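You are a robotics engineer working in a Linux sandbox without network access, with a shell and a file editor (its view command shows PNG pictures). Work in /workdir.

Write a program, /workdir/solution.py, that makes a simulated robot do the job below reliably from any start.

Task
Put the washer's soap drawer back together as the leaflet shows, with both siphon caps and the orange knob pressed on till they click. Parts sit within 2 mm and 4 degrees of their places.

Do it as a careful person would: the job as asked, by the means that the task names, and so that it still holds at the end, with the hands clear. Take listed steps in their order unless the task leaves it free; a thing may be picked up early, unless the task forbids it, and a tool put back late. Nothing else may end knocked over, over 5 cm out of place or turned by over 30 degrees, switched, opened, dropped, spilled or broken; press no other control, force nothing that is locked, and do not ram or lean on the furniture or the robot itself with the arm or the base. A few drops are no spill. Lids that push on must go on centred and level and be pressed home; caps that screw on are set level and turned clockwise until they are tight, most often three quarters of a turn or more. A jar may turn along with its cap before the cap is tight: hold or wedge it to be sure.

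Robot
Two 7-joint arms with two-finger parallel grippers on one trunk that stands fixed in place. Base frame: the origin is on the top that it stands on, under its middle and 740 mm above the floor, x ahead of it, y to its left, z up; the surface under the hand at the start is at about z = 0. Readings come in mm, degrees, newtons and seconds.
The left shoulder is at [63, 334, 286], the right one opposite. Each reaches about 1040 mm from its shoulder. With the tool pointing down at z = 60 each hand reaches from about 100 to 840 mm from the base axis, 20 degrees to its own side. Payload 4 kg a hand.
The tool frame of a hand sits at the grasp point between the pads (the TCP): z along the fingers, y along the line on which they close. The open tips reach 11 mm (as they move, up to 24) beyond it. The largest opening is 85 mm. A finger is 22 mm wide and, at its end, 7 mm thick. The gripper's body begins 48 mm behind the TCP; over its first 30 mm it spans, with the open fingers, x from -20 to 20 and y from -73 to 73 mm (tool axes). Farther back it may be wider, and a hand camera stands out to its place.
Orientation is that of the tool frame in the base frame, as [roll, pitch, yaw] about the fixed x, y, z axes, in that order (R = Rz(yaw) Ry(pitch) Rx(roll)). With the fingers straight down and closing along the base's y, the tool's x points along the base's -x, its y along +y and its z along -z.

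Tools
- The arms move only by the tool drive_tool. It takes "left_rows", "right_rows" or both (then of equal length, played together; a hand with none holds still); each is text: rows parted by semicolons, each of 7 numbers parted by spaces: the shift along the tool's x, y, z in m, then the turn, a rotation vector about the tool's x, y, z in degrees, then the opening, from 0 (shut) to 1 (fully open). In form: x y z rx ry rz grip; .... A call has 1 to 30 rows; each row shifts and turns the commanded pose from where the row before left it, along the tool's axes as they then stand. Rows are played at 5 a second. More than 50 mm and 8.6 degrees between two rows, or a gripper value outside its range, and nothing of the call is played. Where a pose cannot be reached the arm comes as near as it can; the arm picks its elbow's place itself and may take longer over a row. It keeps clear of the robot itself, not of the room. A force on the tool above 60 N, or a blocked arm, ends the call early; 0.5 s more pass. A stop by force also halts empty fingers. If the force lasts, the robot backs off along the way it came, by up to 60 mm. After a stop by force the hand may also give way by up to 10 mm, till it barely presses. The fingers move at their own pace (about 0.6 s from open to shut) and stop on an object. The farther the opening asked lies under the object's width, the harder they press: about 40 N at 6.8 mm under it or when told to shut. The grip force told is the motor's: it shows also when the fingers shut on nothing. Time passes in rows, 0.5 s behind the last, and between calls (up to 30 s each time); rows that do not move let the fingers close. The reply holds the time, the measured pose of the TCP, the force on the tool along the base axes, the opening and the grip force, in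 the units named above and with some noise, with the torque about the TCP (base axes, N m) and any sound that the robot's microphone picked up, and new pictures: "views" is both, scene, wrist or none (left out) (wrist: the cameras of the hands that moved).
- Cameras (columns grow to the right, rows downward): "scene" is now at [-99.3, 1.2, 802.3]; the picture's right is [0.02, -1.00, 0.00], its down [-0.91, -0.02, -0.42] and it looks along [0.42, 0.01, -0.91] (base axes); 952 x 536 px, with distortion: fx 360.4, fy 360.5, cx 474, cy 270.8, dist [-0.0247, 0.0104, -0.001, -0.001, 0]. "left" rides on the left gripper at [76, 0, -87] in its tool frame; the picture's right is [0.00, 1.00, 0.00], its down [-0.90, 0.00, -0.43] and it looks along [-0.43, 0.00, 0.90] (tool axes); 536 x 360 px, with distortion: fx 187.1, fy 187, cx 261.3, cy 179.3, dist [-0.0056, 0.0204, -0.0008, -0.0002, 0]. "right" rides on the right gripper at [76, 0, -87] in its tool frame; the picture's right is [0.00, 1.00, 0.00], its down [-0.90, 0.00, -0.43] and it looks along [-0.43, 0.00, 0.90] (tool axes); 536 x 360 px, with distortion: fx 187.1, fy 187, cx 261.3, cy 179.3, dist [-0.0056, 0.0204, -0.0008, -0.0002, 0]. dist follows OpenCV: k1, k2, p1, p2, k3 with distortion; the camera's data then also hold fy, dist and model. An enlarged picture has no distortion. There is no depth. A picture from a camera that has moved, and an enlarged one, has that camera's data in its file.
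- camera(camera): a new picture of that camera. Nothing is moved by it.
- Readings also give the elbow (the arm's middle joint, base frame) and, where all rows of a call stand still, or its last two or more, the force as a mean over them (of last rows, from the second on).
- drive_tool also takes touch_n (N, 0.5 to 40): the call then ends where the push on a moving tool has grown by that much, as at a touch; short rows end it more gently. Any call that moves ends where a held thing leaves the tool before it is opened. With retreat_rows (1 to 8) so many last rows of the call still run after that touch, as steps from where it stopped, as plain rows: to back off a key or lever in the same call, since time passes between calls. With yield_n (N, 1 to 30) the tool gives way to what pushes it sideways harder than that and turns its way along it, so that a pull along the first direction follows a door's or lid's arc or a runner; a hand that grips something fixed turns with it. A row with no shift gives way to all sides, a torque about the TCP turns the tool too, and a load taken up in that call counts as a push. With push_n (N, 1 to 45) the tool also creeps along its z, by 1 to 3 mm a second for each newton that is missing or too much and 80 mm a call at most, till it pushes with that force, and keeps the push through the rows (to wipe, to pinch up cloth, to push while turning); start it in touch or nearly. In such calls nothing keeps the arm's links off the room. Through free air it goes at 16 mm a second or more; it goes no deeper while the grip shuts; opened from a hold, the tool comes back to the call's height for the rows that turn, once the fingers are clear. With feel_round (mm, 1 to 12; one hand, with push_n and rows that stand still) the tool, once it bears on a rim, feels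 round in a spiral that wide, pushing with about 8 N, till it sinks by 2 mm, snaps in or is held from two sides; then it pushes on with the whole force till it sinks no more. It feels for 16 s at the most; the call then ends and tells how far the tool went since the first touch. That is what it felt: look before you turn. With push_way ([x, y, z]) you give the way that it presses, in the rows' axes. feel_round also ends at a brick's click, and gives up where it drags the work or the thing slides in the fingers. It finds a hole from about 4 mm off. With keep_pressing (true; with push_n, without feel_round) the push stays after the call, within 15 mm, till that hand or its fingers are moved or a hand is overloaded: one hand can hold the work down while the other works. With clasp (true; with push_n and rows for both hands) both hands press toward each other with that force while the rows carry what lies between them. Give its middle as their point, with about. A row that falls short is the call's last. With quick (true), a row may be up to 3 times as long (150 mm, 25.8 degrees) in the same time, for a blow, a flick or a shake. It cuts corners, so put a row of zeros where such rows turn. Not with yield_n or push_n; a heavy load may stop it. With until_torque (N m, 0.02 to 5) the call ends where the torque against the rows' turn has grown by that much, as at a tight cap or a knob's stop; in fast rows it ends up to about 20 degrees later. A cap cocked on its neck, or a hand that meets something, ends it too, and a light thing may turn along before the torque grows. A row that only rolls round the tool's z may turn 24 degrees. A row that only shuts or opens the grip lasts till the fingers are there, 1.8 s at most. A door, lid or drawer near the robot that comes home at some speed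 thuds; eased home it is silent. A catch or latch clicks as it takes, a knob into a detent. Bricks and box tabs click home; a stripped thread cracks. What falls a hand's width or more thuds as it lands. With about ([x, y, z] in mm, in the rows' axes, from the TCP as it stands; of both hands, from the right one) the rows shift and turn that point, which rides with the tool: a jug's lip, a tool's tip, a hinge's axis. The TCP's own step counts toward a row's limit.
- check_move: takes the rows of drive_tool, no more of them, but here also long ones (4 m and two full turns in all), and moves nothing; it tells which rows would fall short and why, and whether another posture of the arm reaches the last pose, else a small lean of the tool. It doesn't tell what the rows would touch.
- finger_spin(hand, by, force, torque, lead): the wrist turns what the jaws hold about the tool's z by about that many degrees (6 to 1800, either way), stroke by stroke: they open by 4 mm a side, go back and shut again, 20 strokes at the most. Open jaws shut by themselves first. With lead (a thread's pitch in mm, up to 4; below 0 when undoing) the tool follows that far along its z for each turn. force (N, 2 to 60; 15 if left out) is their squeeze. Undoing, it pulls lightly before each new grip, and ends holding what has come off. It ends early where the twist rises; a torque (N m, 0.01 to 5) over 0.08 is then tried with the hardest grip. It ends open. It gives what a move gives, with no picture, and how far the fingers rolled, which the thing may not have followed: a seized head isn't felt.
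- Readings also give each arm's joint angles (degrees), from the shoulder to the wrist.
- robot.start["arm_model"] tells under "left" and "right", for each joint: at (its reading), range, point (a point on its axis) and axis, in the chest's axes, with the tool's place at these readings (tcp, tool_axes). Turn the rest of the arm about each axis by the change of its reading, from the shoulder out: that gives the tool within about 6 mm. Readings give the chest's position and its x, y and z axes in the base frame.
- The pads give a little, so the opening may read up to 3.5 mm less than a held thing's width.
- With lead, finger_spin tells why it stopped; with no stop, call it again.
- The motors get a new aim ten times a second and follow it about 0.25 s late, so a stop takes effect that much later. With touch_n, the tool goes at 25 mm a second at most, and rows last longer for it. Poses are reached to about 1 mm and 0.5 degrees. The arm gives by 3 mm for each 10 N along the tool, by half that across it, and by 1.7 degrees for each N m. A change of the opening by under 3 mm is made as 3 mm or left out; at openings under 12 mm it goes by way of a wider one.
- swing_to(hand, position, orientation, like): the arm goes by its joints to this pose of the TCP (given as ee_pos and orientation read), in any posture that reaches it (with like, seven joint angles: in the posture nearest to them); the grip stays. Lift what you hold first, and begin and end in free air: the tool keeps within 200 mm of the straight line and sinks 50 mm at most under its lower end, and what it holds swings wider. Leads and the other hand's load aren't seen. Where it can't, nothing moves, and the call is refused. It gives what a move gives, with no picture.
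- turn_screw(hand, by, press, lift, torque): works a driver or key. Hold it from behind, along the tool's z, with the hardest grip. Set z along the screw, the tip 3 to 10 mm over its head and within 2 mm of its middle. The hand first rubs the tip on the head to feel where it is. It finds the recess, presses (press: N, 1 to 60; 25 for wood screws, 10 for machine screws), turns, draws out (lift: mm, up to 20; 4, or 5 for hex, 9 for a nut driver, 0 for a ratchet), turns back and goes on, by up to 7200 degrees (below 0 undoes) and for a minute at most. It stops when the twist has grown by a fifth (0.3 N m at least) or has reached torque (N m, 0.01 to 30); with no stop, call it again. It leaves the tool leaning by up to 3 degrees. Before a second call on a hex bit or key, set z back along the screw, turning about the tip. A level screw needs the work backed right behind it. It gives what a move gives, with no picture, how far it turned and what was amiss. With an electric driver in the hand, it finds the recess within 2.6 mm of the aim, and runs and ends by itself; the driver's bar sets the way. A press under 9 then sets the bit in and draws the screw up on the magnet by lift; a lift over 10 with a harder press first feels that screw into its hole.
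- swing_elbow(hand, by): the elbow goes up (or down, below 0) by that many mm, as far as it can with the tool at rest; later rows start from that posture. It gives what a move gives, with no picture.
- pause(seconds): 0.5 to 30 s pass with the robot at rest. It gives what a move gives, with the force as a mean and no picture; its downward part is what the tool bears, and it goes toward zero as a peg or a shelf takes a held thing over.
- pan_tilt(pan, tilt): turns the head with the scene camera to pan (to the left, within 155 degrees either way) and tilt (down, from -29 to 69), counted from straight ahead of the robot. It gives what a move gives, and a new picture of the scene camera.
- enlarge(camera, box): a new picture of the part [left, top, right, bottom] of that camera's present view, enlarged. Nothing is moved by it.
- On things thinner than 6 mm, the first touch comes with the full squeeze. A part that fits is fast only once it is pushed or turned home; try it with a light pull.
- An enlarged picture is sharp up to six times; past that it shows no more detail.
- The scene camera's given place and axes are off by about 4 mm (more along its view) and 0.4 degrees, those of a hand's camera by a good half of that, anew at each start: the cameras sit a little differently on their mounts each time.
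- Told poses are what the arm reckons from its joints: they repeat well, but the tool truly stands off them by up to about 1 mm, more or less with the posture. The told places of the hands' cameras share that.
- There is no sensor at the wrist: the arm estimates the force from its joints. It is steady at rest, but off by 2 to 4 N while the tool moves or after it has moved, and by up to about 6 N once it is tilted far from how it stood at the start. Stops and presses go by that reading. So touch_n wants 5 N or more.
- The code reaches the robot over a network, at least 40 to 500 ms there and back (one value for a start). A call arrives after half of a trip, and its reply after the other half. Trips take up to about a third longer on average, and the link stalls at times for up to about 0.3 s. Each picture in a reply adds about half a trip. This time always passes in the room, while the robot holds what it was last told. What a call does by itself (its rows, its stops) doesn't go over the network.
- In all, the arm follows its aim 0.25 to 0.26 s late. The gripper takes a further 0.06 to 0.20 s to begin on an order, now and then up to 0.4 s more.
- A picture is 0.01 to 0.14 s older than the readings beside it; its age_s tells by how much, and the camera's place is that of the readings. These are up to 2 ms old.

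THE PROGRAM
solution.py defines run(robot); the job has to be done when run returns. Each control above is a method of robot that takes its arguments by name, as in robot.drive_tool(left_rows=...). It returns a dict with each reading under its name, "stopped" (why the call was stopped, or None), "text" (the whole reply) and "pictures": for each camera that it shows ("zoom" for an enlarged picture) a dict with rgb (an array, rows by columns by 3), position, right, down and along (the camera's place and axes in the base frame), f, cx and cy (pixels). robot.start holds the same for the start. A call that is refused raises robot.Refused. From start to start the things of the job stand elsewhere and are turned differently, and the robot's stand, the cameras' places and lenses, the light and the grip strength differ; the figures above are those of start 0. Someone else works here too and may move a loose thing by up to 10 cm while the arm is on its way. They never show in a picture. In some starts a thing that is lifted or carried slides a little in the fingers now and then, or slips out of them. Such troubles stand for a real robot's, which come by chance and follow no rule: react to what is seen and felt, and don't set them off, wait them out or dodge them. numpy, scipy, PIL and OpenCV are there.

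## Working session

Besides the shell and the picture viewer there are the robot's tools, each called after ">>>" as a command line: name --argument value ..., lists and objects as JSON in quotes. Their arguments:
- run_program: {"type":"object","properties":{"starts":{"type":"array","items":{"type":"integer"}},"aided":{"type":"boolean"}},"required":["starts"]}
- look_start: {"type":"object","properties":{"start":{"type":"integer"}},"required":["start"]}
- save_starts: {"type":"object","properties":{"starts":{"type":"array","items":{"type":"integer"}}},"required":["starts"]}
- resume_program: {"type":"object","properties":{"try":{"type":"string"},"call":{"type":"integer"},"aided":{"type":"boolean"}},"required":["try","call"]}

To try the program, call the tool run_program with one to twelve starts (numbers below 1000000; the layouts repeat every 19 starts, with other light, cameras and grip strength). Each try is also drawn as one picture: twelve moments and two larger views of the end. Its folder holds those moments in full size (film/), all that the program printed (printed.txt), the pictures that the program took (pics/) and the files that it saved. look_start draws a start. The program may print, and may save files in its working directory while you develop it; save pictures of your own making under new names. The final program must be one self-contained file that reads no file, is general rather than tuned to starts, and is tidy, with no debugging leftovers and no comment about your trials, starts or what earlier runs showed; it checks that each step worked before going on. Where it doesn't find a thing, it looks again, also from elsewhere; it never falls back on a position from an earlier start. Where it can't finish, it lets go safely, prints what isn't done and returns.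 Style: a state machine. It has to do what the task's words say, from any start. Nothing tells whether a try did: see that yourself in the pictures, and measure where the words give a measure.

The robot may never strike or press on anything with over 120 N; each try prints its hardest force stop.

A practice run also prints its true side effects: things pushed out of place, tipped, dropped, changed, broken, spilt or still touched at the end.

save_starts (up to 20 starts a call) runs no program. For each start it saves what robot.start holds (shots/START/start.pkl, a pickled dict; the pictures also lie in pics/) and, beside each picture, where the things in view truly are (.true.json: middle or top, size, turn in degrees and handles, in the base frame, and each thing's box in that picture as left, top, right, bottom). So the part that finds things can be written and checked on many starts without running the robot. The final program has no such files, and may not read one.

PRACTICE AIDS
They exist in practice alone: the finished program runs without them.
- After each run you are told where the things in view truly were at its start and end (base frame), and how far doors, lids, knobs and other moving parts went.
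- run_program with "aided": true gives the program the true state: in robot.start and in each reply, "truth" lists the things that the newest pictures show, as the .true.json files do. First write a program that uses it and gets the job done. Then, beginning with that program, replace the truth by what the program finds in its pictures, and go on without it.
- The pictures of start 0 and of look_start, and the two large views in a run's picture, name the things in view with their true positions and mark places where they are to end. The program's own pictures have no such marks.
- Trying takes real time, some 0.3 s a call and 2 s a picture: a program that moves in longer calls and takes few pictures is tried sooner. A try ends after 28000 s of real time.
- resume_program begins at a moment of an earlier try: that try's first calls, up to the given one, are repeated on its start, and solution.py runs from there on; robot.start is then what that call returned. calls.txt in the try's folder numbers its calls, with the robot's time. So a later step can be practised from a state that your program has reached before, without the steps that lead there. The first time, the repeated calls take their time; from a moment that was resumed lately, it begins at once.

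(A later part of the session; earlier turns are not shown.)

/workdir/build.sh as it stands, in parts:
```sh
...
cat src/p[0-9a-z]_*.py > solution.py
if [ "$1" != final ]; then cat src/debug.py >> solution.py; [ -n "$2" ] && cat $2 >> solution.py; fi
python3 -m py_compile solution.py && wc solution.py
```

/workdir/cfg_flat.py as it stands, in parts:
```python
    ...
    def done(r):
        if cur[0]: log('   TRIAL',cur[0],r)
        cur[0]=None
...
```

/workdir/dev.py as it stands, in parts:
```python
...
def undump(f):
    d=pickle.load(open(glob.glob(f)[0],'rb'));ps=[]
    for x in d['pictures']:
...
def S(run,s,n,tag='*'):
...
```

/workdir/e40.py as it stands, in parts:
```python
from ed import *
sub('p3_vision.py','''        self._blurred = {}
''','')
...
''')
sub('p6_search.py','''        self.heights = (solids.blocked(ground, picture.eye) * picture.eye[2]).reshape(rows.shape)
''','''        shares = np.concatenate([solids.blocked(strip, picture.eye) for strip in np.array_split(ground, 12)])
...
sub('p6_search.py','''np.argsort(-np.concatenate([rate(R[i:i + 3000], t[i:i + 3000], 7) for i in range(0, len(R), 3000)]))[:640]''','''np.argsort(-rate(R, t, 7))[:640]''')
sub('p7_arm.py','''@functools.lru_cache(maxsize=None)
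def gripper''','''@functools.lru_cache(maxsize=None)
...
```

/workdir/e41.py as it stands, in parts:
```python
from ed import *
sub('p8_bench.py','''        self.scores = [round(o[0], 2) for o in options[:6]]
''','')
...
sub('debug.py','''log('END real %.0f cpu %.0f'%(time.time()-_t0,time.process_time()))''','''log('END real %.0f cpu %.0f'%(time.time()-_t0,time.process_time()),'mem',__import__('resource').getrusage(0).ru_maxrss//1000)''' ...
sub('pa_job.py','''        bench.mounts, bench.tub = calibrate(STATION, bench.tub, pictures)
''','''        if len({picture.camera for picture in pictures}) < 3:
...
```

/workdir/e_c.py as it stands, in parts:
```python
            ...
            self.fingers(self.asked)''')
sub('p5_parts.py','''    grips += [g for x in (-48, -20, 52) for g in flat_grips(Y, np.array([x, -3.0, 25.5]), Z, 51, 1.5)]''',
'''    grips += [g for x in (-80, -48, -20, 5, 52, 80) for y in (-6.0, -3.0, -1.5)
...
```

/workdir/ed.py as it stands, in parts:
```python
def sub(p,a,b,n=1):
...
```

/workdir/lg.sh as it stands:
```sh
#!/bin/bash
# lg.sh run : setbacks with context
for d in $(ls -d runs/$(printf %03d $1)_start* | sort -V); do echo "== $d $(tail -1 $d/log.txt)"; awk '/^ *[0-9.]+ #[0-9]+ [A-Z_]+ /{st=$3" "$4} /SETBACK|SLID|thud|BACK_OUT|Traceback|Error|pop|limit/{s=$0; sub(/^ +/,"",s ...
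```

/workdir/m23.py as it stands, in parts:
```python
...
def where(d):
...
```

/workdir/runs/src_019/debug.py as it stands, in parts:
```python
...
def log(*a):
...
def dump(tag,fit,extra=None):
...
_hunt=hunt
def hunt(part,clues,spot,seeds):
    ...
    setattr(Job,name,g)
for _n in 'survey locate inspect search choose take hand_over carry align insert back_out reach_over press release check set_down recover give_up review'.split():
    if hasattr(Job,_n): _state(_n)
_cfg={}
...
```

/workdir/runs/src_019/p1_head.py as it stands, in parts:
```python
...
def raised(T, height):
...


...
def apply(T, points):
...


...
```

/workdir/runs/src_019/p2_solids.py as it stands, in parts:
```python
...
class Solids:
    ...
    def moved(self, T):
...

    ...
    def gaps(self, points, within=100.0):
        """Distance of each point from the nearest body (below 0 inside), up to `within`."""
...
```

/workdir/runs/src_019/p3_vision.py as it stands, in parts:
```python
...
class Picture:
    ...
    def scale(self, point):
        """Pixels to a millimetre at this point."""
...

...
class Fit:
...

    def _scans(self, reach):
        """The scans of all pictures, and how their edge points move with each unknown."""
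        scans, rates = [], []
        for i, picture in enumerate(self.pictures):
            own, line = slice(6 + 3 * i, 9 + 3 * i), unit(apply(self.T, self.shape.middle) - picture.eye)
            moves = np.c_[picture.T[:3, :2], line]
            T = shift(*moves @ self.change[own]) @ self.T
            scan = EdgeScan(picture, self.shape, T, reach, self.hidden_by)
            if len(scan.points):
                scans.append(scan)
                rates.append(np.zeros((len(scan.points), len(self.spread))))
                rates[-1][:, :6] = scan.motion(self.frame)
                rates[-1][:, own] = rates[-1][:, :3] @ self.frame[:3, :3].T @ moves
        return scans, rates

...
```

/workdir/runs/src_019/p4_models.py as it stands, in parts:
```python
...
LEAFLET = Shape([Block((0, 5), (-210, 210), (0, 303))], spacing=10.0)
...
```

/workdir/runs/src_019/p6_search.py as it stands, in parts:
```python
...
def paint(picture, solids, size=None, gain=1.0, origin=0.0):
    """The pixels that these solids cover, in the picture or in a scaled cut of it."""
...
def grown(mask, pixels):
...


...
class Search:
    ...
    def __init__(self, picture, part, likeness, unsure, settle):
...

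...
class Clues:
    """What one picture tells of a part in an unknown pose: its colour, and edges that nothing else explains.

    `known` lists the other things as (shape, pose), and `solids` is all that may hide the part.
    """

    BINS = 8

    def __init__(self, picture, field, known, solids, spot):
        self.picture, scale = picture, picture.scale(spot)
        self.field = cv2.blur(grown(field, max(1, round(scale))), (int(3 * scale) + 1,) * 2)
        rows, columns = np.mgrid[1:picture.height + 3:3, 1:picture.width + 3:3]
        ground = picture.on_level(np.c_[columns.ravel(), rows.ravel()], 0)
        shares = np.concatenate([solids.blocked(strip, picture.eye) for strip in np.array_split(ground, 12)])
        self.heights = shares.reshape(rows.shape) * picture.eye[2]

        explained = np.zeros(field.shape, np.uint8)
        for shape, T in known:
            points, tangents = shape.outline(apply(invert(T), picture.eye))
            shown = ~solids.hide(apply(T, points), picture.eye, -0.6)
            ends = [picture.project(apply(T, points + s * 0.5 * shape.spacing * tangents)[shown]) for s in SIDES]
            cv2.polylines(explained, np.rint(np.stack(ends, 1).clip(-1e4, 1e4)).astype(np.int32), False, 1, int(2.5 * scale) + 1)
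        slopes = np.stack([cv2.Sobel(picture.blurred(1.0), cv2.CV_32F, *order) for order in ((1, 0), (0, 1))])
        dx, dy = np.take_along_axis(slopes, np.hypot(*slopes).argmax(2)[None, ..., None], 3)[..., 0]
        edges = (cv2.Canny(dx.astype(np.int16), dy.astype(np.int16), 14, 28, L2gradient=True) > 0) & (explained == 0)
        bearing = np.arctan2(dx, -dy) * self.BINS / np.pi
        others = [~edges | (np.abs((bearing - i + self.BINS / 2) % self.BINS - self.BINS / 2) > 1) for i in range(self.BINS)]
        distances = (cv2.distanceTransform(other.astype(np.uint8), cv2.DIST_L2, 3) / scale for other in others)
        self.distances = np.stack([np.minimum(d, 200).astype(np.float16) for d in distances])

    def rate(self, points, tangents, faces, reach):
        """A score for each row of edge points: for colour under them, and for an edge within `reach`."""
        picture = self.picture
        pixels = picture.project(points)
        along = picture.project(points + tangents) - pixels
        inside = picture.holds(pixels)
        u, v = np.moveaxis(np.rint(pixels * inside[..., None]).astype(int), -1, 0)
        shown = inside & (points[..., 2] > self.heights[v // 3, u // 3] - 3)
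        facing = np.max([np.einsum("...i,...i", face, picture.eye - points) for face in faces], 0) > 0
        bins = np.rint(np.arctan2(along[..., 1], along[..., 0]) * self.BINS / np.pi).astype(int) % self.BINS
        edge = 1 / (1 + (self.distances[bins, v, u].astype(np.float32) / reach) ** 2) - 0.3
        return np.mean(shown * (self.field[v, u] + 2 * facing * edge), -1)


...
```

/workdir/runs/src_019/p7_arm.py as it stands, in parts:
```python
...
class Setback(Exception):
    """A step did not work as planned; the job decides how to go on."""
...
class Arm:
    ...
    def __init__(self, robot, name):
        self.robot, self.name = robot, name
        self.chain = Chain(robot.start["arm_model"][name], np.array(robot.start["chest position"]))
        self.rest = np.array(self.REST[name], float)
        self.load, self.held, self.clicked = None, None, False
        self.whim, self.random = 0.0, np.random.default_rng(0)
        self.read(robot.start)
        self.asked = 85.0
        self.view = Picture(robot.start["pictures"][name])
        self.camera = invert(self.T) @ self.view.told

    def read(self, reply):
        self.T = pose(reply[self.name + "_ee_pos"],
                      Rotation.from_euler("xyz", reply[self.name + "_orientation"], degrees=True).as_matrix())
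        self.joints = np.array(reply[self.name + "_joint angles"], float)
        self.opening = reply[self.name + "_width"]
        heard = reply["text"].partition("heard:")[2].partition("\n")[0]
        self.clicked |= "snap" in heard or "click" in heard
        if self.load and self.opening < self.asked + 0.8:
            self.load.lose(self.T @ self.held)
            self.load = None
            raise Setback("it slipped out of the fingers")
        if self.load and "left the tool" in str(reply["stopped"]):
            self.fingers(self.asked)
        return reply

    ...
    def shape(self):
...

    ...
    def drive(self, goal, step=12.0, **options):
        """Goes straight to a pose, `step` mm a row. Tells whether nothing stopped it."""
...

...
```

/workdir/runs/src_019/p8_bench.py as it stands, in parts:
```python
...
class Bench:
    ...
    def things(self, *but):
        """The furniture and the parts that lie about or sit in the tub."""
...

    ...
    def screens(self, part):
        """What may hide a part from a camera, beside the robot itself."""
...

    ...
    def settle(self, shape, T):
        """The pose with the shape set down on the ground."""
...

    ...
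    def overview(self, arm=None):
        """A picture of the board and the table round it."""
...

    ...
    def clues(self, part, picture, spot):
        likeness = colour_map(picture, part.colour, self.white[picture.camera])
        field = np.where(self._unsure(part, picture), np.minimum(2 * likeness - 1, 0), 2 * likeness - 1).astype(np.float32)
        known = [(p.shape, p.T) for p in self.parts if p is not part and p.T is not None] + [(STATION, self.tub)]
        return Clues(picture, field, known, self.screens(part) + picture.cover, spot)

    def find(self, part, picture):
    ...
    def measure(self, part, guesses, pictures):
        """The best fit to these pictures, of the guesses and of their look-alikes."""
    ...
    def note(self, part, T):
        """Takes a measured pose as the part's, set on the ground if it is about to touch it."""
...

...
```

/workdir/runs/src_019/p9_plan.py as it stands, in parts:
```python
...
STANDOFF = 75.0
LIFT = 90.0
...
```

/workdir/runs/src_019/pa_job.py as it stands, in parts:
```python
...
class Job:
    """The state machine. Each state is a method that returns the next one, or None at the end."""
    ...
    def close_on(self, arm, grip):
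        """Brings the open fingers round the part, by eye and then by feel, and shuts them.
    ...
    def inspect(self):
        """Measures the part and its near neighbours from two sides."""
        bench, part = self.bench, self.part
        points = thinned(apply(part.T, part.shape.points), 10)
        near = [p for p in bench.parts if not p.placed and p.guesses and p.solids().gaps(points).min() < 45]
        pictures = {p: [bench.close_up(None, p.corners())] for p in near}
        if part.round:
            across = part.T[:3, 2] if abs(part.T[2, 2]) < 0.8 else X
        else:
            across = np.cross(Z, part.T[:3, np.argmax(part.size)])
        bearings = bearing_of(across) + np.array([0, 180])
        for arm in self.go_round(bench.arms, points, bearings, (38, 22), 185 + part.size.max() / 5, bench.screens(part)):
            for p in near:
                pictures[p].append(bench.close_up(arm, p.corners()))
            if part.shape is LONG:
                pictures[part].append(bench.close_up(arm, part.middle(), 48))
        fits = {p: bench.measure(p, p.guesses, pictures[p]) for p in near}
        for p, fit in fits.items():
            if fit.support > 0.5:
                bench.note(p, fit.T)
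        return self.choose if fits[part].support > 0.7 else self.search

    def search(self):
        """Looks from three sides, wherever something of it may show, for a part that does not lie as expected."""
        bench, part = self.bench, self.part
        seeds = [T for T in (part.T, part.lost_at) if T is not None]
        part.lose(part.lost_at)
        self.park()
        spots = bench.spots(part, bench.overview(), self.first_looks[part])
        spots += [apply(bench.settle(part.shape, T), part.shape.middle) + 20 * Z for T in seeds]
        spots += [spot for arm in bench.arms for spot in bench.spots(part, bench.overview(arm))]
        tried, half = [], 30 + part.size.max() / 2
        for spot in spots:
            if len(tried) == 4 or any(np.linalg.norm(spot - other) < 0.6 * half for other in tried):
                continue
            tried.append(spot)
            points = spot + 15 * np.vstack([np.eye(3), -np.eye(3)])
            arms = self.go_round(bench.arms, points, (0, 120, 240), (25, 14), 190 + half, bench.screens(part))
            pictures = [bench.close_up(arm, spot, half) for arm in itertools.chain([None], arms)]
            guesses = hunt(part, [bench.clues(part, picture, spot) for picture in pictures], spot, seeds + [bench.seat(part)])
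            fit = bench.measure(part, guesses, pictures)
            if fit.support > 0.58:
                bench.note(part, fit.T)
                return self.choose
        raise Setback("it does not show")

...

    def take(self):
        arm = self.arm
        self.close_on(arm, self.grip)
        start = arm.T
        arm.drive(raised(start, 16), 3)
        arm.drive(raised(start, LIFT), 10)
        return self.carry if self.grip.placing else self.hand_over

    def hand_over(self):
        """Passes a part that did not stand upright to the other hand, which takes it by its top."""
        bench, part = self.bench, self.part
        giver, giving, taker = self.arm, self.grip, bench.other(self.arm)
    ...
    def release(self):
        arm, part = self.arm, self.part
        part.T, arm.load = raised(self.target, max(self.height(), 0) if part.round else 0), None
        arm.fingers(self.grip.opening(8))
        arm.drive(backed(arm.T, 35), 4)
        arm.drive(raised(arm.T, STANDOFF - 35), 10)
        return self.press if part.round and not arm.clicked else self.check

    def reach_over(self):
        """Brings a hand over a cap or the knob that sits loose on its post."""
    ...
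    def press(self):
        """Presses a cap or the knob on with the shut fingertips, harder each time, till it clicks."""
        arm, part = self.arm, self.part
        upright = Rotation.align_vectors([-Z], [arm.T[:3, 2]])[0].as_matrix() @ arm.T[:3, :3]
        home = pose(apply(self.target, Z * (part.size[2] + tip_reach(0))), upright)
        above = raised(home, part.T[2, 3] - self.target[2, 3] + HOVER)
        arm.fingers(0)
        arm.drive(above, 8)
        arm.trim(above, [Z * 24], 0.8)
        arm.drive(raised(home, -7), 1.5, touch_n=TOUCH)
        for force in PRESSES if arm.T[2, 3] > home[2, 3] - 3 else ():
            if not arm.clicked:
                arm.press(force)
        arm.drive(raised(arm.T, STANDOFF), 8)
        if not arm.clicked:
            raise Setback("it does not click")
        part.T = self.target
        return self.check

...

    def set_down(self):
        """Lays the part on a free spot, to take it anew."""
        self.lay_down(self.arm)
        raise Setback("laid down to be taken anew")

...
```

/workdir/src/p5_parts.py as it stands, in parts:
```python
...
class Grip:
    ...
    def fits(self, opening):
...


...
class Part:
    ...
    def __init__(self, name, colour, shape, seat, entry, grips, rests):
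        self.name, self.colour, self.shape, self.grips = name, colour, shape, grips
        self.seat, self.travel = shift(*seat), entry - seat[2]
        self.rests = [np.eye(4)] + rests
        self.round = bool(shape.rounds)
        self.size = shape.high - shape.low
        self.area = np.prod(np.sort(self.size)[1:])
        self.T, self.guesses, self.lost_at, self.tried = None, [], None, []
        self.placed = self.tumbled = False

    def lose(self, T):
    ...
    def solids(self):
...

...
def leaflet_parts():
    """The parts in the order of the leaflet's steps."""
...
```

View /workdir/runs/019_start124/d0516_measure_short_divider.jpg

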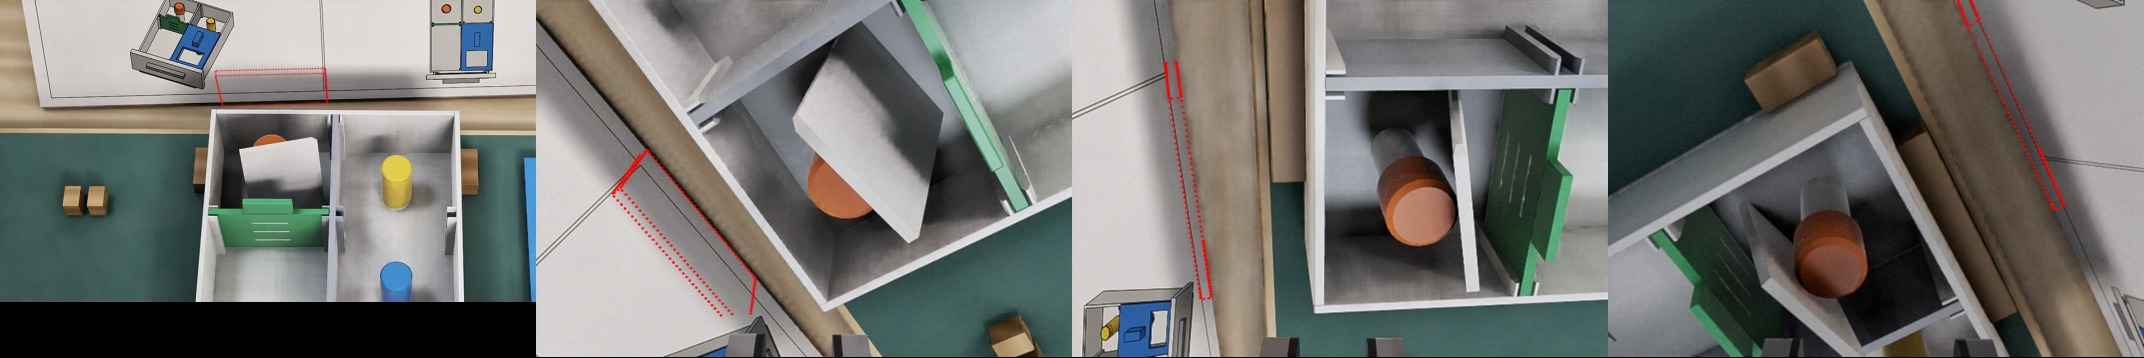

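View /workdir/runs/019_start134/d0486_measure_short_divider.jpg

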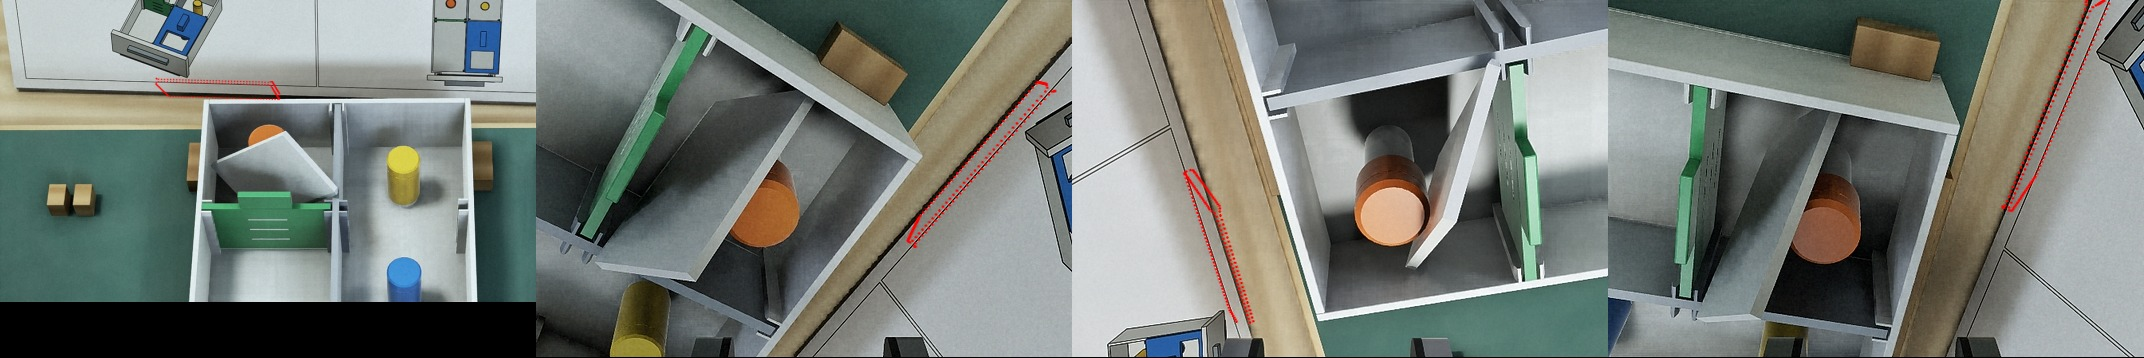

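```bash
cd /workdir && cat > hb.py <<'EOF'
from dev import *
import re,sys
def cases(runs=(15,17,18,19),far=False):
    for run in runs:
        for f in sorted(glob.glob(f'runs/{run:03d}_start*/s*_hunt.pkl')):
            s=int(f.split('start')[1].split('/')[0]);n=int(f[-13:-9])
            x=pickle.load(open(f,'rb'))['extra'];t=x['truth'].get('centre')
            if t is None or not glob.glob(f'runs/{run:03d}_start{s}/d{n:04d}_measure*.pkl'): continue
            if (np.linalg.norm((t-x['spot'])[:2])<70)!=far: yield run,s,n
def load(run,s,n):
    j,b=S(run,s,n,'hunt');d=undump(f'/workdir/runs/{run:03d}_start{s}/d{n:04d}_measure*.pkl')
    for p in d['pictures']: p.__dict__.pop('_blurred',None)
    return j,b,j.part,d['pictures'],j.extra['spot'],j.extra['seeds'],np.array(j.extra['truth']['centre'])
def one(c):
    j,b,p,ps,spot,seeds,t=load(*c)
    g=hunt(p,[b.clues(p,q,spot) for q in ps],spot,seeds);f=b.measure(p,g,ps)
    return p.name[:6],np.linalg.norm(apply(f.T,p.shape.middle)-t),f.support,f.evidence/(p.shape.spacing*len(p.shape.points))
if __name__=='__main__':
    C=list(cases());print(len(C),[(p.name[:6],int(p.shape.spacing*len(p.shape.points))) for p in leaflet_parts()])
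    for c in ((19,124,516),(19,124,542),(19,134,486)):
        print(c,['%s d%.0f %.2f %.2f'%one(c) for _ in range(3)])
EOF
python3 hb.py
```

```text
94 [('yellow', 330), ('blue s', 330), ('orange', 375), ('long d', 1572), ('green ', 596), ('short ', 520), ('soften', 2645), ('drawer', 2298)]
(19, 124, 516) ['short  d104 0.65 0.55', 'short  d104 0.66 0.55', 'short  d104 0.66 0.55']
(19, 124, 542) ['short  d102 0.59 0.37', 'short  d104 0.68 0.43', 'short  d104 0.68 0.44']
(19, 134, 486) ['short  d114 0.56 0.57', 'short  d92 0.52 0.51', 'short  d111 0.52 0.54']
```

```bash
cd /workdir && cat > e42.py <<'EOF'
from ed import *
sub('p6_search.py','''    `known` lists the other things as (shape, pose), and `solids` is all that may hide the part.
''','''    `known` lists the other things as (shape, pose), and `solids` is all that may hide the part.
    Edges count for little on the `printed` pixels.
''')
sub('p6_search.py','''    def __init__(self, picture, field, known, solids, spot):
        self.picture, scale = picture, picture.scale(spot)
''','''    def __init__(self, picture, field, known, solids, printed, spot):
        self.picture, scale = picture, picture.scale(spot)
        self.weights = np.where(grown(printed, round(6 * scale)), 0.5, 2).astype(np.float16)
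''')
sub('p6_search.py','''self.field[v, u] + 2 * facing * edge''','''self.field[v, u] + self.weights[v, u] * facing * edge''')
sub('p8_bench.py','''        return Clues(picture, field, known, self.screens(part) + picture.cover, spot)
''','''        leaflet = LEAFLET.solids.moved(self.leaflet)
        return Clues(picture, field, known, self.screens(part) + picture.cover + leaflet, paint(picture, leaflet), spot)
''')
EOF
python3 e42.py; python3 hb.py
```

```text
94 [('yellow', 330), ('blue s', 330), ('orange', 375), ('long d', 1572), ('green ', 596), ('short ', 520), ('soften', 2645), ('drawer', 2298)]
(19, 124, 516) ['short  d1 0.85 0.88', 'short  d1 0.85 0.88', 'short  d1 0.85 0.88']
(19, 124, 542) ['short  d1 0.87 0.88', 'short  d1 0.87 0.88', 'short  d1 0.87 0.89']
(19, 134, 486) ['short  d2 0.93 1.18', 'short  d2 0.93 1.18', 'short  d2 0.93 1.18']
```

```bash
cd /workdir && cat > hb2.py <<'EOF'
from hb import *
import multiprocessing as mp
if __name__=='__main__':
    C=list(cases());F=list(cases(far=True))
    with mp.Pool(2) as P: R=P.map(one,C+F,1)
    pickle.dump((C,F,R),open('hb.pkl','wb'))
    print('near',len(C),'ok',sum(r[1]<8 for r in R[:len(C)]))
    for c,r in zip(C,R):
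        if r[1]>=8 or r[2]<.78 or r[3]<.5: print('  ',c,'%s d%.0f %.2f %.2f'%r)
    print('far')
    for c,r in zip(F,R[len(C):]): print('  ',c,'%s d%.0f %.2f %.2f'%r)
EOF
timeout 570 python3 hb2.py
```

```text
near 94 ok 92
   (15, 10, 298) orange d131 0.88 0.78
   (15, 10, 748) drawer d2 0.82 0.42
   (15, 10, 773) drawer d1 0.76 0.45
   (15, 10, 784) drawer d1 0.66 0.35
   (15, 6, 578) short  d65 0.54 0.08
   (17, 103, 220) orange d2 0.73 0.70
   (19, 123, 541) short  d1 0.77 0.93
far
   (15, 10, 260) orange d348 0.45 0.03
   (15, 10, 276) orange d371 0.63 0.13
   (15, 10, 291) orange d362 0.49 0.03
   (15, 6, 585) short  d80 0.61 0.11
   (15, 7, 458) long d d1515 0.58 0.00
   (15, 7, 466) long d d1406 0.31 -0.05
   (15, 7, 474) long d d1180 0.41 0.08
   (15, 7, 483) long d d1348 0.53 0.11
   (15, 7, 733) short  d432 0.73 0.03
   (19, 124, 584) short  d398 0.55 0.07
   (19, 124, 597) short  d358 0.52 0.01
   (19, 124, 624) short  d518 0.43 0.05
   (19, 125, 583) short  d424 0.42 -0.01
   (19, 130, 277) orange d400 0.52 0.15
   (19, 130, 289) orange d407 0.75 0.10
   (19, 130, 306) orange d414 0.62 0.05
   (19, 134, 493) short  d400 0.60 0.05
   (19, 134, 500) short  d607 0.72 0.03
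```

```bash
cd /workdir && cat > m39.py <<'EOF'
import glob,re,collections
L={'yellow':330,'blue':330,'orange':375,'long':1572,'green':596,'short':520,'softener':2645,'drawer':2298}
by=collections.defaultdict(list)
for f in sorted(glob.glob('runs/01[5-9]_start*/log.txt')):
    st=None
    for l in open(f):
        m=re.match(r' *[\d.]+ #(\d+) ([A-Z_]+) (\w+)',l)
        if m: st,cur=m[2],m[3]
        n=re.search(r'#(\d+) +measure (\w+) .*sup ([\d.]+) \[(.*?)\] mid',l)
        if n and st=='INSPECT' and float(n[3])>(.7 if n[2]==cur else .5): by[n[2],n[2]==cur].append((round(max(eval(n[4]+','))/L[n[2]],2),float(n[3]),f[5:-8].replace('_start','.')+'#'+n[1]))
for k,v in sorted(by.items()): print(k,len(v),sorted(v)[:3])
EOF
python3 m39.py
```

```text
('blue', False) 10 [(0.64, 0.89, '018.116#36'), (0.68, 0.83, '015.5#30'), (0.68, 0.88, '015.2#33')]
('blue', True) 90 [(0.52, 0.73, '015.14#165'), (0.53, 0.77, '015.4#164'), (0.56, 0.76, '017.105#199')]
('drawer', False) 16 [(0.24, 0.77, '015.10#659'), (0.24, 0.8, '015.7#815'), (0.24, 0.83, '017.102#417')]
('drawer', True) 81 [(0.32, 0.77, '015.6#737'), (0.33, 0.88, '015.10#790'), (0.35, 0.72, '017.110#444')]
('green', False) 13 [(0.27, 0.8, '018.121#264'), (0.45, 0.82, '016.7#33'), (0.46, 0.88, '019.123#166')]
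('green', True) 88 [(0.43, 0.81, '017.110#287'), (0.47, 0.84, '018.121#325'), (0.51, 0.88, '017.108#293')]
('long', False) 28 [(0.37, 0.85, '016.10#62'), (0.45, 0.92, '016.15#65'), (0.47, 0.86, '019.123#166')]
('long', True) 104 [(0.7, 0.77, '016.18#226'), (0.79, 0.74, '017.103#280'), (0.85, 0.88, '019.124#318')]
('orange', False) 13 [(0.67, 0.93, '015.14#69'), (0.68, 0.88, '019.128#35'), (0.68, 0.91, '017.109#35')]
('orange', True) 76 [(0.53, 0.86, '017.108#193'), (0.57, 0.88, '015.4#220'), (0.58, 0.89, '019.130#249')]
('short', False) 22 [(0.66, 0.85, '019.127#377'), (0.7, 0.94, '015.14#435'), (0.72, 0.89, '015.1#212')]
('short', True) 92 [(0.64, 0.77, '019.127#652'), (0.72, 0.78, '018.119#364'), (0.72, 0.81, '015.1#579')]
('softener', False) 61 [(0.25, 0.65, '017.103#206'), (0.29, 0.84, '018.112#112'), (0.3, 0.83, '019.131#139')]
('softener', True) 54 [(0.33, 0.82, '015.12#650'), (0.38, 0.8, '015.14#730'), (0.39, 0.78, '018.117#416')]
('yellow', True) 83 [(0.55, 0.76, '019.123#71'), (0.64, 0.79, '019.125#72'), (0.65, 0.76, '018.121#30')]
```

```bash
cd /workdir && cat > e43.py <<'EOF'
from ed import *
sub('p3_vision.py','''    def _scans(self, reach):
''','''    def convinces(self, support):
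        """Whether the edges agree this well, and enough of the shape shows to rule out chance."""
        return self.support > support and self.evidence > 0.2 * self.shape.spacing * len(self.shape.points)

    def _scans(self, reach):
''')
sub('pa_job.py','''            if fit.support > 0.5:
                bench.note(p, fit.T)
        return self.choose if fits[part].support > 0.7 else self.search
''','''            if fit.convinces(0.5):
                bench.note(p, fit.T)
        return self.choose if fits[part].convinces(0.7) else self.search
''')
sub('pa_job.py','''        spots = bench.spots(part, bench.overview(), self.first_looks[part])
        spots += [apply(bench.settle(part.shape, T), part.shape.middle) + 20 * Z for T in seeds]
        spots += [spot for arm in bench.arms for spot in bench.spots(part, bench.overview(arm))]
''','''        coloured = bench.spots(part, bench.overview(), self.first_looks[part])
        last_known = [apply(bench.settle(part.shape, T), part.shape.middle) + 20 * Z for T in seeds]
        spots = [spot for spot in coloured if any(np.linalg.norm(spot - other) < 150 for other in last_known)]
        spots += last_known + coloured + [spot for arm in bench.arms for spot in bench.spots(part, bench.overview(arm))]
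''')
sub('pa_job.py','''            if fit.support > 0.58:
''','''            if fit.convinces(0.58):
''')
sub('p7_arm.py','''        self.load, self.held, self.clicked = None, None, False
''','''        self.load = self.held = None
        self.clicked = self.popped = False
''')
sub('p7_arm.py','''        self.clicked |= "snap" in heard or "click" in heard
''','''        self.clicked |= "snap" in heard or "click" in heard
        self.popped |= "pop" in heard
''')
sub('p5_parts.py','''        self.placed = self.tumbled = False
''','''        self.placed = self.snapped = self.tumbled = False
''')
sub('pa_job.py','''    def take(self):
        arm = self.arm
        self.close_on(arm, self.grip)
        start = arm.T
        arm.drive(raised(start, 16), 3)
        arm.drive(raised(start, LIFT), 10)
        return self.carry if self.grip.placing else self.hand_over
''','''    def take(self):
        arm = self.arm
        self.close_on(arm, self.grip)
        self.part.snapped = False
        start = arm.T
        arm.drive(raised(start, 16), 3)
        arm.drive(raised(start, LIFT), 10)
        if any(each.popped for each in self.bench.arms):
            return self.doubt_caps
        return self.carry if self.grip.placing else self.hand_over
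''')
sub('pa_job.py','''        arm.drive(raised(arm.T, STANDOFF - 35), 10)
        return self.press if part.round and not arm.clicked else self.check
''','''        arm.drive(raised(arm.T, STANDOFF - 35), 10)
        part.snapped = arm.clicked
        return self.press if part.round and not part.snapped else self.check
''')
sub('pa_job.py','''        if not arm.clicked:
            raise Setback("it does not click")
''','''        part.snapped |= arm.clicked
        if not part.snapped:
            raise Setback("it does not click")
''')
sub('pa_job.py','''    def set_down(self):
''','''    def doubt_caps(self):
        """A pop was heard: the caps and the knob that lie open are to be pressed on again before going on."""
        bench = self.bench
        for arm in bench.arms:
            arm.popped = False
        for part in bench.parts:
            if part.round and part.placed:
                over = apply(part.T, [Z * (part.size[2] + 5)])
                part.placed = bench.things(part).gaps(over)[0] < 0
        return self.set_down

    def set_down(self):
''')
sub('debug.py',"check set_down recover","check doubt_caps set_down recover")
EOF
python3 e43.py && cat > cfg_pop.py <<'EOF'
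def _setup(job):
    take=Job.take;done=[];which=int(abs(sum(job.bench.robot.start['left_joint angles']))*10)%4
    def t(s):
        if s.part is s.bench.parts[4+which] and not done:
            done.append(1);s.arm.popped=True;log('   FAKE pop')
        return take(s)
    Job.take=t
_cfg['setup']=_setup
EOF
./build.sh dev cfg_pop.py
```

```text
  2351  14033 117678 solution.py
```

>>> run_program --starts '[135,136,137,138,139,140]' --aided true

```text
start 135: the program ran to its end; ended at 1004 s after 592 calls; force stops 0; side effects: none; picture: runs/020_start135/film.png
truly, at the start (base frame, mm): long grey divider middle [320.0, 165.0, 34.0], turned -90.0 degrees; short white divider middle [365.0, 275.0, 34.0], turned -90.0 degrees; green liquid gate middle [265.0, 275.0, 41.0], turned -90.0 degrees; blue softener cover middle [362.0, -185.0, 23.0], turned -90.0 degrees; white drawer front middle [222.0, -250.0, 45.0], turned -90.0 degrees; blue siphon cap middle [315.0, -256.0, 19.0], turned 92.0 degrees; yellow siphon cap middle [352.0, -267.0, 19.0], turned 164.0 degrees; orange release knob middle [445.0, -311.0, 20.0], turned 126.0 degrees; soap drawer leaflet middle [590.0, -5.0, 133.0], turned -89.0 degrees; soap drawer tub middle [319.0, -10.0, 37.0], turned -90.0 degrees; green work board middle [320.0, -10.0, 12.0], turned -90.0 degrees
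truly, at the end (base frame, mm): long grey divider middle [331.0, -9.0, 38.0], turned -90.0 degrees; short white divider middle [361.0, -51.0, 38.0], turned -90.0 degrees; green liquid gate middle [361.0, 33.0, 45.0], turned -90.0 degrees; blue softener cover middle [291.0, -51.0, 72.0], turned -90.0 degrees; white drawer front middle [204.0, -10.0, 48.0], turned -90.0 degrees; blue siphon cap middle [319.0, -51.0, 37.0], turned -150.0 degrees; yellow siphon cap middle [400.0, -51.0, 37.0], turned 122.0 degrees; orange release knob middle [405.0, 33.0, 60.0], turned 128.0 degrees
short divider: laid down to be taken anew
The soap drawer is together.

start 136: the program ran to its end; ended at 1158 s after 673 calls; force stops 0; side effects: none; picture: runs/020_start136/film.png
truly, at the start (base frame, mm): long grey divider middle [272.0, 251.0, 15.0], turned -82.0 degrees; short white divider middle [315.0, 325.0, 34.0], turned -90.0 degrees; green liquid gate middle [215.0, 325.0, 41.0], turned -90.0 degrees; blue softener cover middle [376.0, -157.0, 23.0], turned -173.0 degrees; white drawer front middle [172.0, -200.0, 45.0], turned -90.0 degrees; blue siphon cap middle [341.0, -298.0, 19.0], turned -165.0 degrees; yellow siphon cap middle [388.0, -352.0, 10.0], turned 142.0 degrees; orange release knob middle [243.0, -315.0, 20.0], turned 17.0 degrees; soap drawer leaflet middle [540.0, 46.0, 133.0], turned -90.0 degrees; soap drawer tub middle [269.0, 40.0, 37.0], turned -90.0 degrees; green work board middle [270.0, 40.0, 12.0], turned -90.0 degrees
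truly, at the end (base frame, mm): long grey divider middle [281.0, 41.0, 38.0], turned -90.0 degrees; short white divider middle [311.0, 0.0, 38.0], turned -90.0 degrees; green liquid gate middle [311.0, 82.0, 45.0], turned 90.0 degrees; blue softener cover middle [242.0, -1.0, 72.0], turned -90.0 degrees; white drawer front middle [153.0, 40.0, 48.0], turned -90.0 degrees; yellow siphon cap middle [350.0, -1.0, 37.0], turned 180.0 degrees; orange release knob middle [355.0, 83.0, 60.0], turned -21.0 degrees
green gate: laid down to be taken anew
short divider: it slipped out of the fingers
The soap drawer is together.

start 137: the program ran to its end; ended at 987 s after 596 calls; force stops 0; side effects: none; picture: runs/020_start137/film.png
truly, at the start (base frame, mm): long grey divider middle [320.0, 265.0, 34.0], turned -90.0 degrees; short white divider middle [365.0, 375.0, 34.0], turned -90.0 degrees; green liquid gate middle [265.0, 375.0, 41.0], turned -90.0 degrees; blue softener cover middle [362.0, -85.0, 23.0], turned -90.0 degrees; white drawer front middle [117.0, -149.0, 36.0], turned -91.0 degrees; blue siphon cap middle [512.0, -242.0, 10.0], turned -163.0 degrees; yellow siphon cap middle [443.0, -183.0, 19.0], turned -118.0 degrees; orange release knob middle [368.0, -306.0, 11.0], turned 119.0 degrees; soap drawer tub middle [319.0, 90.0, 37.0], turned -90.0 degrees; green work board middle [320.0, 90.0, 12.0], turned -90.0 degrees; soap drawer leaflet middle [590.0, 90.0, 133.0], turned -90.0 degrees
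truly, at the end (base frame, mm): long grey divider middle [331.0, 90.0, 38.0], turned -90.0 degrees; short white divider middle [361.0, 49.0, 38.0], turned -90.0 degrees; green liquid gate middle [361.0, 132.0, 45.0], turned -90.0 degrees; blue softener cover middle [291.0, 48.0, 72.0], turned -90.0 degrees; white drawer front middle [202.0, 91.0, 48.0], turned -90.0 degrees; yellow siphon cap middle [399.0, 49.0, 37.0], turned 180.0 degrees; orange release knob middle [404.0, 133.0, 60.0], turned 96.0 degrees; navy hand towel middle [462.0, -746.0, 384.0], its own corners [[450.0, -548.0, 210.0], [454.0, -935.0, 219.0], [466.0, -946.0, 212.0], [478.0, -568.0, 219.0]], 6% lying open
drawer front: laid down to be taken anew
The soap drawer is together.

start 138: the program ran to its end; ended at 1185 s after 630 calls; force stops 0; side effects: none; picture: runs/020_start138/film.png
truly, at the start (base frame, mm): long grey divider middle [320.0, 265.0, 34.0], turned -90.0 degrees; short white divider middle [365.0, 375.0, 34.0], turned -90.0 degrees; green liquid gate middle [265.0, 375.0, 41.0], turned -90.0 degrees; blue softener cover middle [362.0, -85.0, 23.0], turned -90.0 degrees; white drawer front middle [129.0, -155.0, 41.0], turned -42.0 degrees; blue siphon cap middle [348.0, -226.0, 19.0], turned -139.0 degrees; yellow siphon cap middle [279.0, -246.0, 19.0], turned 11.0 degrees; orange release knob middle [427.0, -229.0, 20.0], turned 2.0 degrees; soap drawer leaflet middle [584.0, 56.0, 133.0], turned -93.0 degrees; soap drawer tub middle [319.0, 90.0, 37.0], turned -90.0 degrees; green work board middle [320.0, 90.0, 12.0], turned -90.0 degrees
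truly, at the end (base frame, mm): long grey divider middle [330.0, 90.0, 38.0], turned -90.0 degrees; short white divider middle [361.0, 48.0, 38.0], turned -90.0 degrees; green liquid gate middle [360.0, 132.0, 45.0], turned -90.0 degrees; blue softener cover middle [291.0, 49.0, 72.0], turned -90.0 degrees; white drawer front middle [202.0, 91.0, 48.0], turned -90.0 degrees; yellow siphon cap middle [399.0, 49.0, 37.0], turned -89.0 degrees; orange release knob middle [404.0, 133.0, 60.0], turned -26.0 degrees; navy hand towel middle [462.0, -746.0, 384.0], its own corners [[450.0, -548.0, 210.0], [454.0, -935.0, 219.0], [466.0, -946.0, 212.0], [478.0, -568.0, 219.0]], 6% lying open
green gate: it slipped out of the fingers
drawer front: it slipped out of the fingers
The soap drawer is together.

start 139: the program ran to its end; ended at 1133 s after 615 calls; force stops 0; side effects: none; picture: runs/020_start139/film.png
truly, at the start (base frame, mm): long grey divider middle [320.0, 265.0, 34.0], turned -90.0 degrees; short white divider middle [365.0, 375.0, 34.0], turned -90.0 degrees; green liquid gate middle [265.0, 375.0, 41.0], turned -90.0 degrees; blue softener cover middle [362.0, -85.0, 23.0], turned -90.0 degrees; white drawer front middle [222.0, -150.0, 45.0], turned -90.0 degrees; blue siphon cap middle [394.0, -308.0, 10.0], turned 75.0 degrees; yellow siphon cap middle [417.0, -254.0, 19.0], turned 89.0 degrees; orange release knob middle [288.0, -264.0, 20.0], turned 62.0 degrees; soap drawer leaflet middle [590.0, 90.0, 133.0], turned -90.0 degrees; soap drawer tub middle [319.0, 90.0, 37.0], turned -90.0 degrees; green work board middle [320.0, 90.0, 12.0], turned -90.0 degrees
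truly, at the end (base frame, mm): long grey divider middle [331.0, 91.0, 38.0], turned -90.0 degrees; short white divider middle [361.0, 49.0, 38.0], turned -90.0 degrees; green liquid gate middle [361.0, 133.0, 45.0], turned -90.0 degrees; blue softener cover middle [291.0, 50.0, 72.0], turned -90.0 degrees; white drawer front middle [203.0, 91.0, 48.0], turned -90.0 degrees; yellow siphon cap middle [400.0, 49.0, 37.0], turned -89.0 degrees; orange release knob middle [405.0, 133.0, 60.0], turned 36.0 degrees; navy hand towel middle [462.0, -746.0, 384.0], its own corners [[450.0, -548.0, 210.0], [454.0, -935.0, 219.0], [466.0, -946.0, 212.0], [478.0, -568.0, 219.0]], 6% lying open
softener cover: laid down to be taken anew
softener cover: it slipped out of the fingers
The soap drawer is together.

start 140: the program ran to its end; ended at 1044 s after 588 calls; force stops 0; side effects: none; picture: runs/020_start140/film.png
truly, at the start (base frame, mm): long grey divider middle [355.0, 185.0, 22.0], turned 68.0 degrees; short white divider middle [365.0, 325.0, 34.0], turned -90.0 degrees; green liquid gate middle [265.0, 325.0, 41.0], turned -90.0 degrees; blue softener cover middle [362.0, -135.0, 23.0], turned -90.0 degrees; white drawer front middle [244.0, -287.0, 45.0], turned -94.0 degrees; blue siphon cap middle [433.0, -344.0, 10.0], turned -113.0 degrees; yellow siphon cap middle [472.0, -271.0, 15.0], turned 8.0 degrees; orange release knob middle [326.0, -314.0, 20.0], turned 146.0 degrees; soap drawer leaflet middle [582.0, 26.0, 133.0], turned -91.0 degrees; soap drawer tub middle [319.0, 40.0, 37.0], turned -90.0 degrees; green work board middle [320.0, 40.0, 12.0], turned -90.0 degrees
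truly, at the end (base frame, mm): long grey divider middle [331.0, 41.0, 38.0], turned -90.0 degrees; short white divider middle [361.0, 0.0, 38.0], turned -90.0 degrees; green liquid gate middle [361.0, 83.0, 45.0], turned -90.0 degrees; blue softener cover middle [291.0, -1.0, 72.0], turned -90.0 degrees; white drawer front middle [203.0, 40.0, 48.0], turned -90.0 degrees; blue siphon cap middle [319.0, -1.0, 37.0], turned 180.0 degrees; yellow siphon cap middle [400.0, -1.0, 37.0], turned 41.0 degrees; orange release knob middle [405.0, 83.0, 60.0], turned 147.0 degrees
green gate: laid down to be taken anew
The soap drawer is together.
```

```bash
cd /workdir && for s in 135 136 137 138 139 140; do echo "== $s"; awk '/FAKE/{s=1} s&&/ [A-Z_]{4,} /{printf "%s:%s ", $3,substr($4,1,3)}' runs/020_start$s/log.txt | sed -E 's/(LOCATE|INSPECT|CHOOSE|RECOVER|ALIGN|INSERT|RELEASE|CARRY):[a-z]* //g'; echo; done; ./lg.sh 20 120 | grep -v "=="
```

```text
== 135
FAKE:pop TAKE:sho DOUBT_CAPS:sho SET_DOWN:sho !!:SET REACH_OVER:yel PRESS:yel CHECK:yel REACH_OVER:blu PRESS:blu CHECK:blu SEARCH:ora REACH_OVER:ora PRESS:ora CHECK:ora TAKE:sho CHECK:sho TAKE:sof CHECK:sof TAKE:dra CHECK:dra REVIEW: 
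== 136
FAKE:pop TAKE:gre DOUBT_CAPS:gre SET_DOWN:gre !!:SET REACH_OVER:yel PRESS:yel CHECK:yel REACH_OVER:blu PRESS:blu CHECK:blu SEARCH:ora REACH_OVER:ora PRESS:ora CHECK:ora TAKE:gre HAND_OVER:gre CHECK:gre TAKE:sho !!:SET TAKE:sho CHECK:sho TAKE:sof CHECK:sof TAKE:dra CHECK:dra REVIEW: 
== 137
FAKE:pop TAKE:dra DOUBT_CAPS:dra SET_DOWN:dra !!:SET REACH_OVER:yel PRESS:yel CHECK:yel SEARCH:ora REACH_OVER:ora PRESS:ora CHECK:ora TAKE:dra CHECK:dra REVIEW: 
== 138
FAKE:pop TAKE:dra DOUBT_CAPS:dra SET_DOWN:dra !!:SET SEARCH:yel REACH_OVER:yel PRESS:yel CHECK:yel SEARCH:ora REACH_OVER:ora PRESS:ora CHECK:ora TAKE:dra HAND_OVER:dra CHECK:dra REVIEW: 
== 139
FAKE:pop TAKE:sof DOUBT_CAPS:sof SET_DOWN:sof !!:SET REACH_OVER:yel PRESS:yel CHECK:yel REACH_OVER:blu PRESS:blu CHECK:blu SEARCH:ora REACH_OVER:ora PRESS:ora CHECK:ora TAKE:sof !!:SET TAKE:sof CHECK:sof TAKE:dra CHECK:dra REVIEW: 
== 140
FAKE:pop TAKE:gre DOUBT_CAPS:gre SET_DOWN:gre !!:SET REACH_OVER:yel PRESS:yel CHECK:yel REACH_OVER:blu PRESS:blu CHECK:blu SEARCH:ora REACH_OVER:ora PRESS:ora CHECK:ora TAKE:gre CHECK:gre TAKE:sho CHECK:sho TAKE:sof CHECK:sof TAKE:dra CHECK:dra REVIEW: 
  [CHOOSE short] 576.5 #332 FAKE pop
  [SET_DOWN short] 607.3 #346 !! SETBACK laid down to be taken anew
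  [CHOOSE green] 561.5 #315 FAKE pop
  [SET_DOWN green] 589.2 #327 !! SETBACK laid down to be taken anew
  [CARRY short] 901.0 #507 > swing_to right {} the held thing left the tool; the commanded pose ['heard: thud'] p [352.7, 174.0, 186.8] 
  [CARRY short] 901.0 #507 !! SETBACK it slipped out of the fingers
  [CHOOSE drawer] 739.8 #458 FAKE pop
  [SET_DOWN drawer] 768.6 #472 !! SETBACK laid down to be taken anew
  [HAND_OVER yellow] 112.3 #48 load sup 0.75 n 391  [-0. -0. -0. 0. 0. 0.] w 19.6 SLID
  [ALIGN long] 479.6 #255 load sup 0.90 n 558  [ 0. 0. -0. 0. 0. 0.] w 4.0 SLID
  [CARRY green] 557.0 #293 > swing_to right {} the held thing left the tool; the commanded pose ['heard: thud'] p [354.4, 191.3, 195.7] 
  [CARRY green] 557.0 #293 !! SETBACK it slipped out of the fingers
  [ALIGN green] 638.1 #331 load sup 0.92 n 480  [-0. -0. -0. 0. 0. 0.] w 4.0 SLID
  [CHOOSE drawer] 862.6 #470 FAKE pop
  [SET_DOWN drawer] 876.9 #477 !! SETBACK it slipped out of the fingers
  [CHOOSE softener] 708.8 #381 FAKE pop
  [SET_DOWN softener] 737.5 #393 !! SETBACK laid down to be taken anew
  [TAKE softener] 936.5 #495 !! SETBACK it slipped out of the fingers
  [ALIGN orange] 332.8 #178 load sup 0.94 n 328  [ 0. -0. 0. 0. 0. 0.] w 24.4 SLID
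  [CHOOSE green] 511.3 #274 FAKE pop
  [SET_DOWN green] 540.5 #287 !! SETBACK laid down to be taken anew
  [ALIGN short] 837.7 #457 load sup 0.80 n 415  [0. 0. 0. 0. 0. 0.] w 4.0 SLID
```

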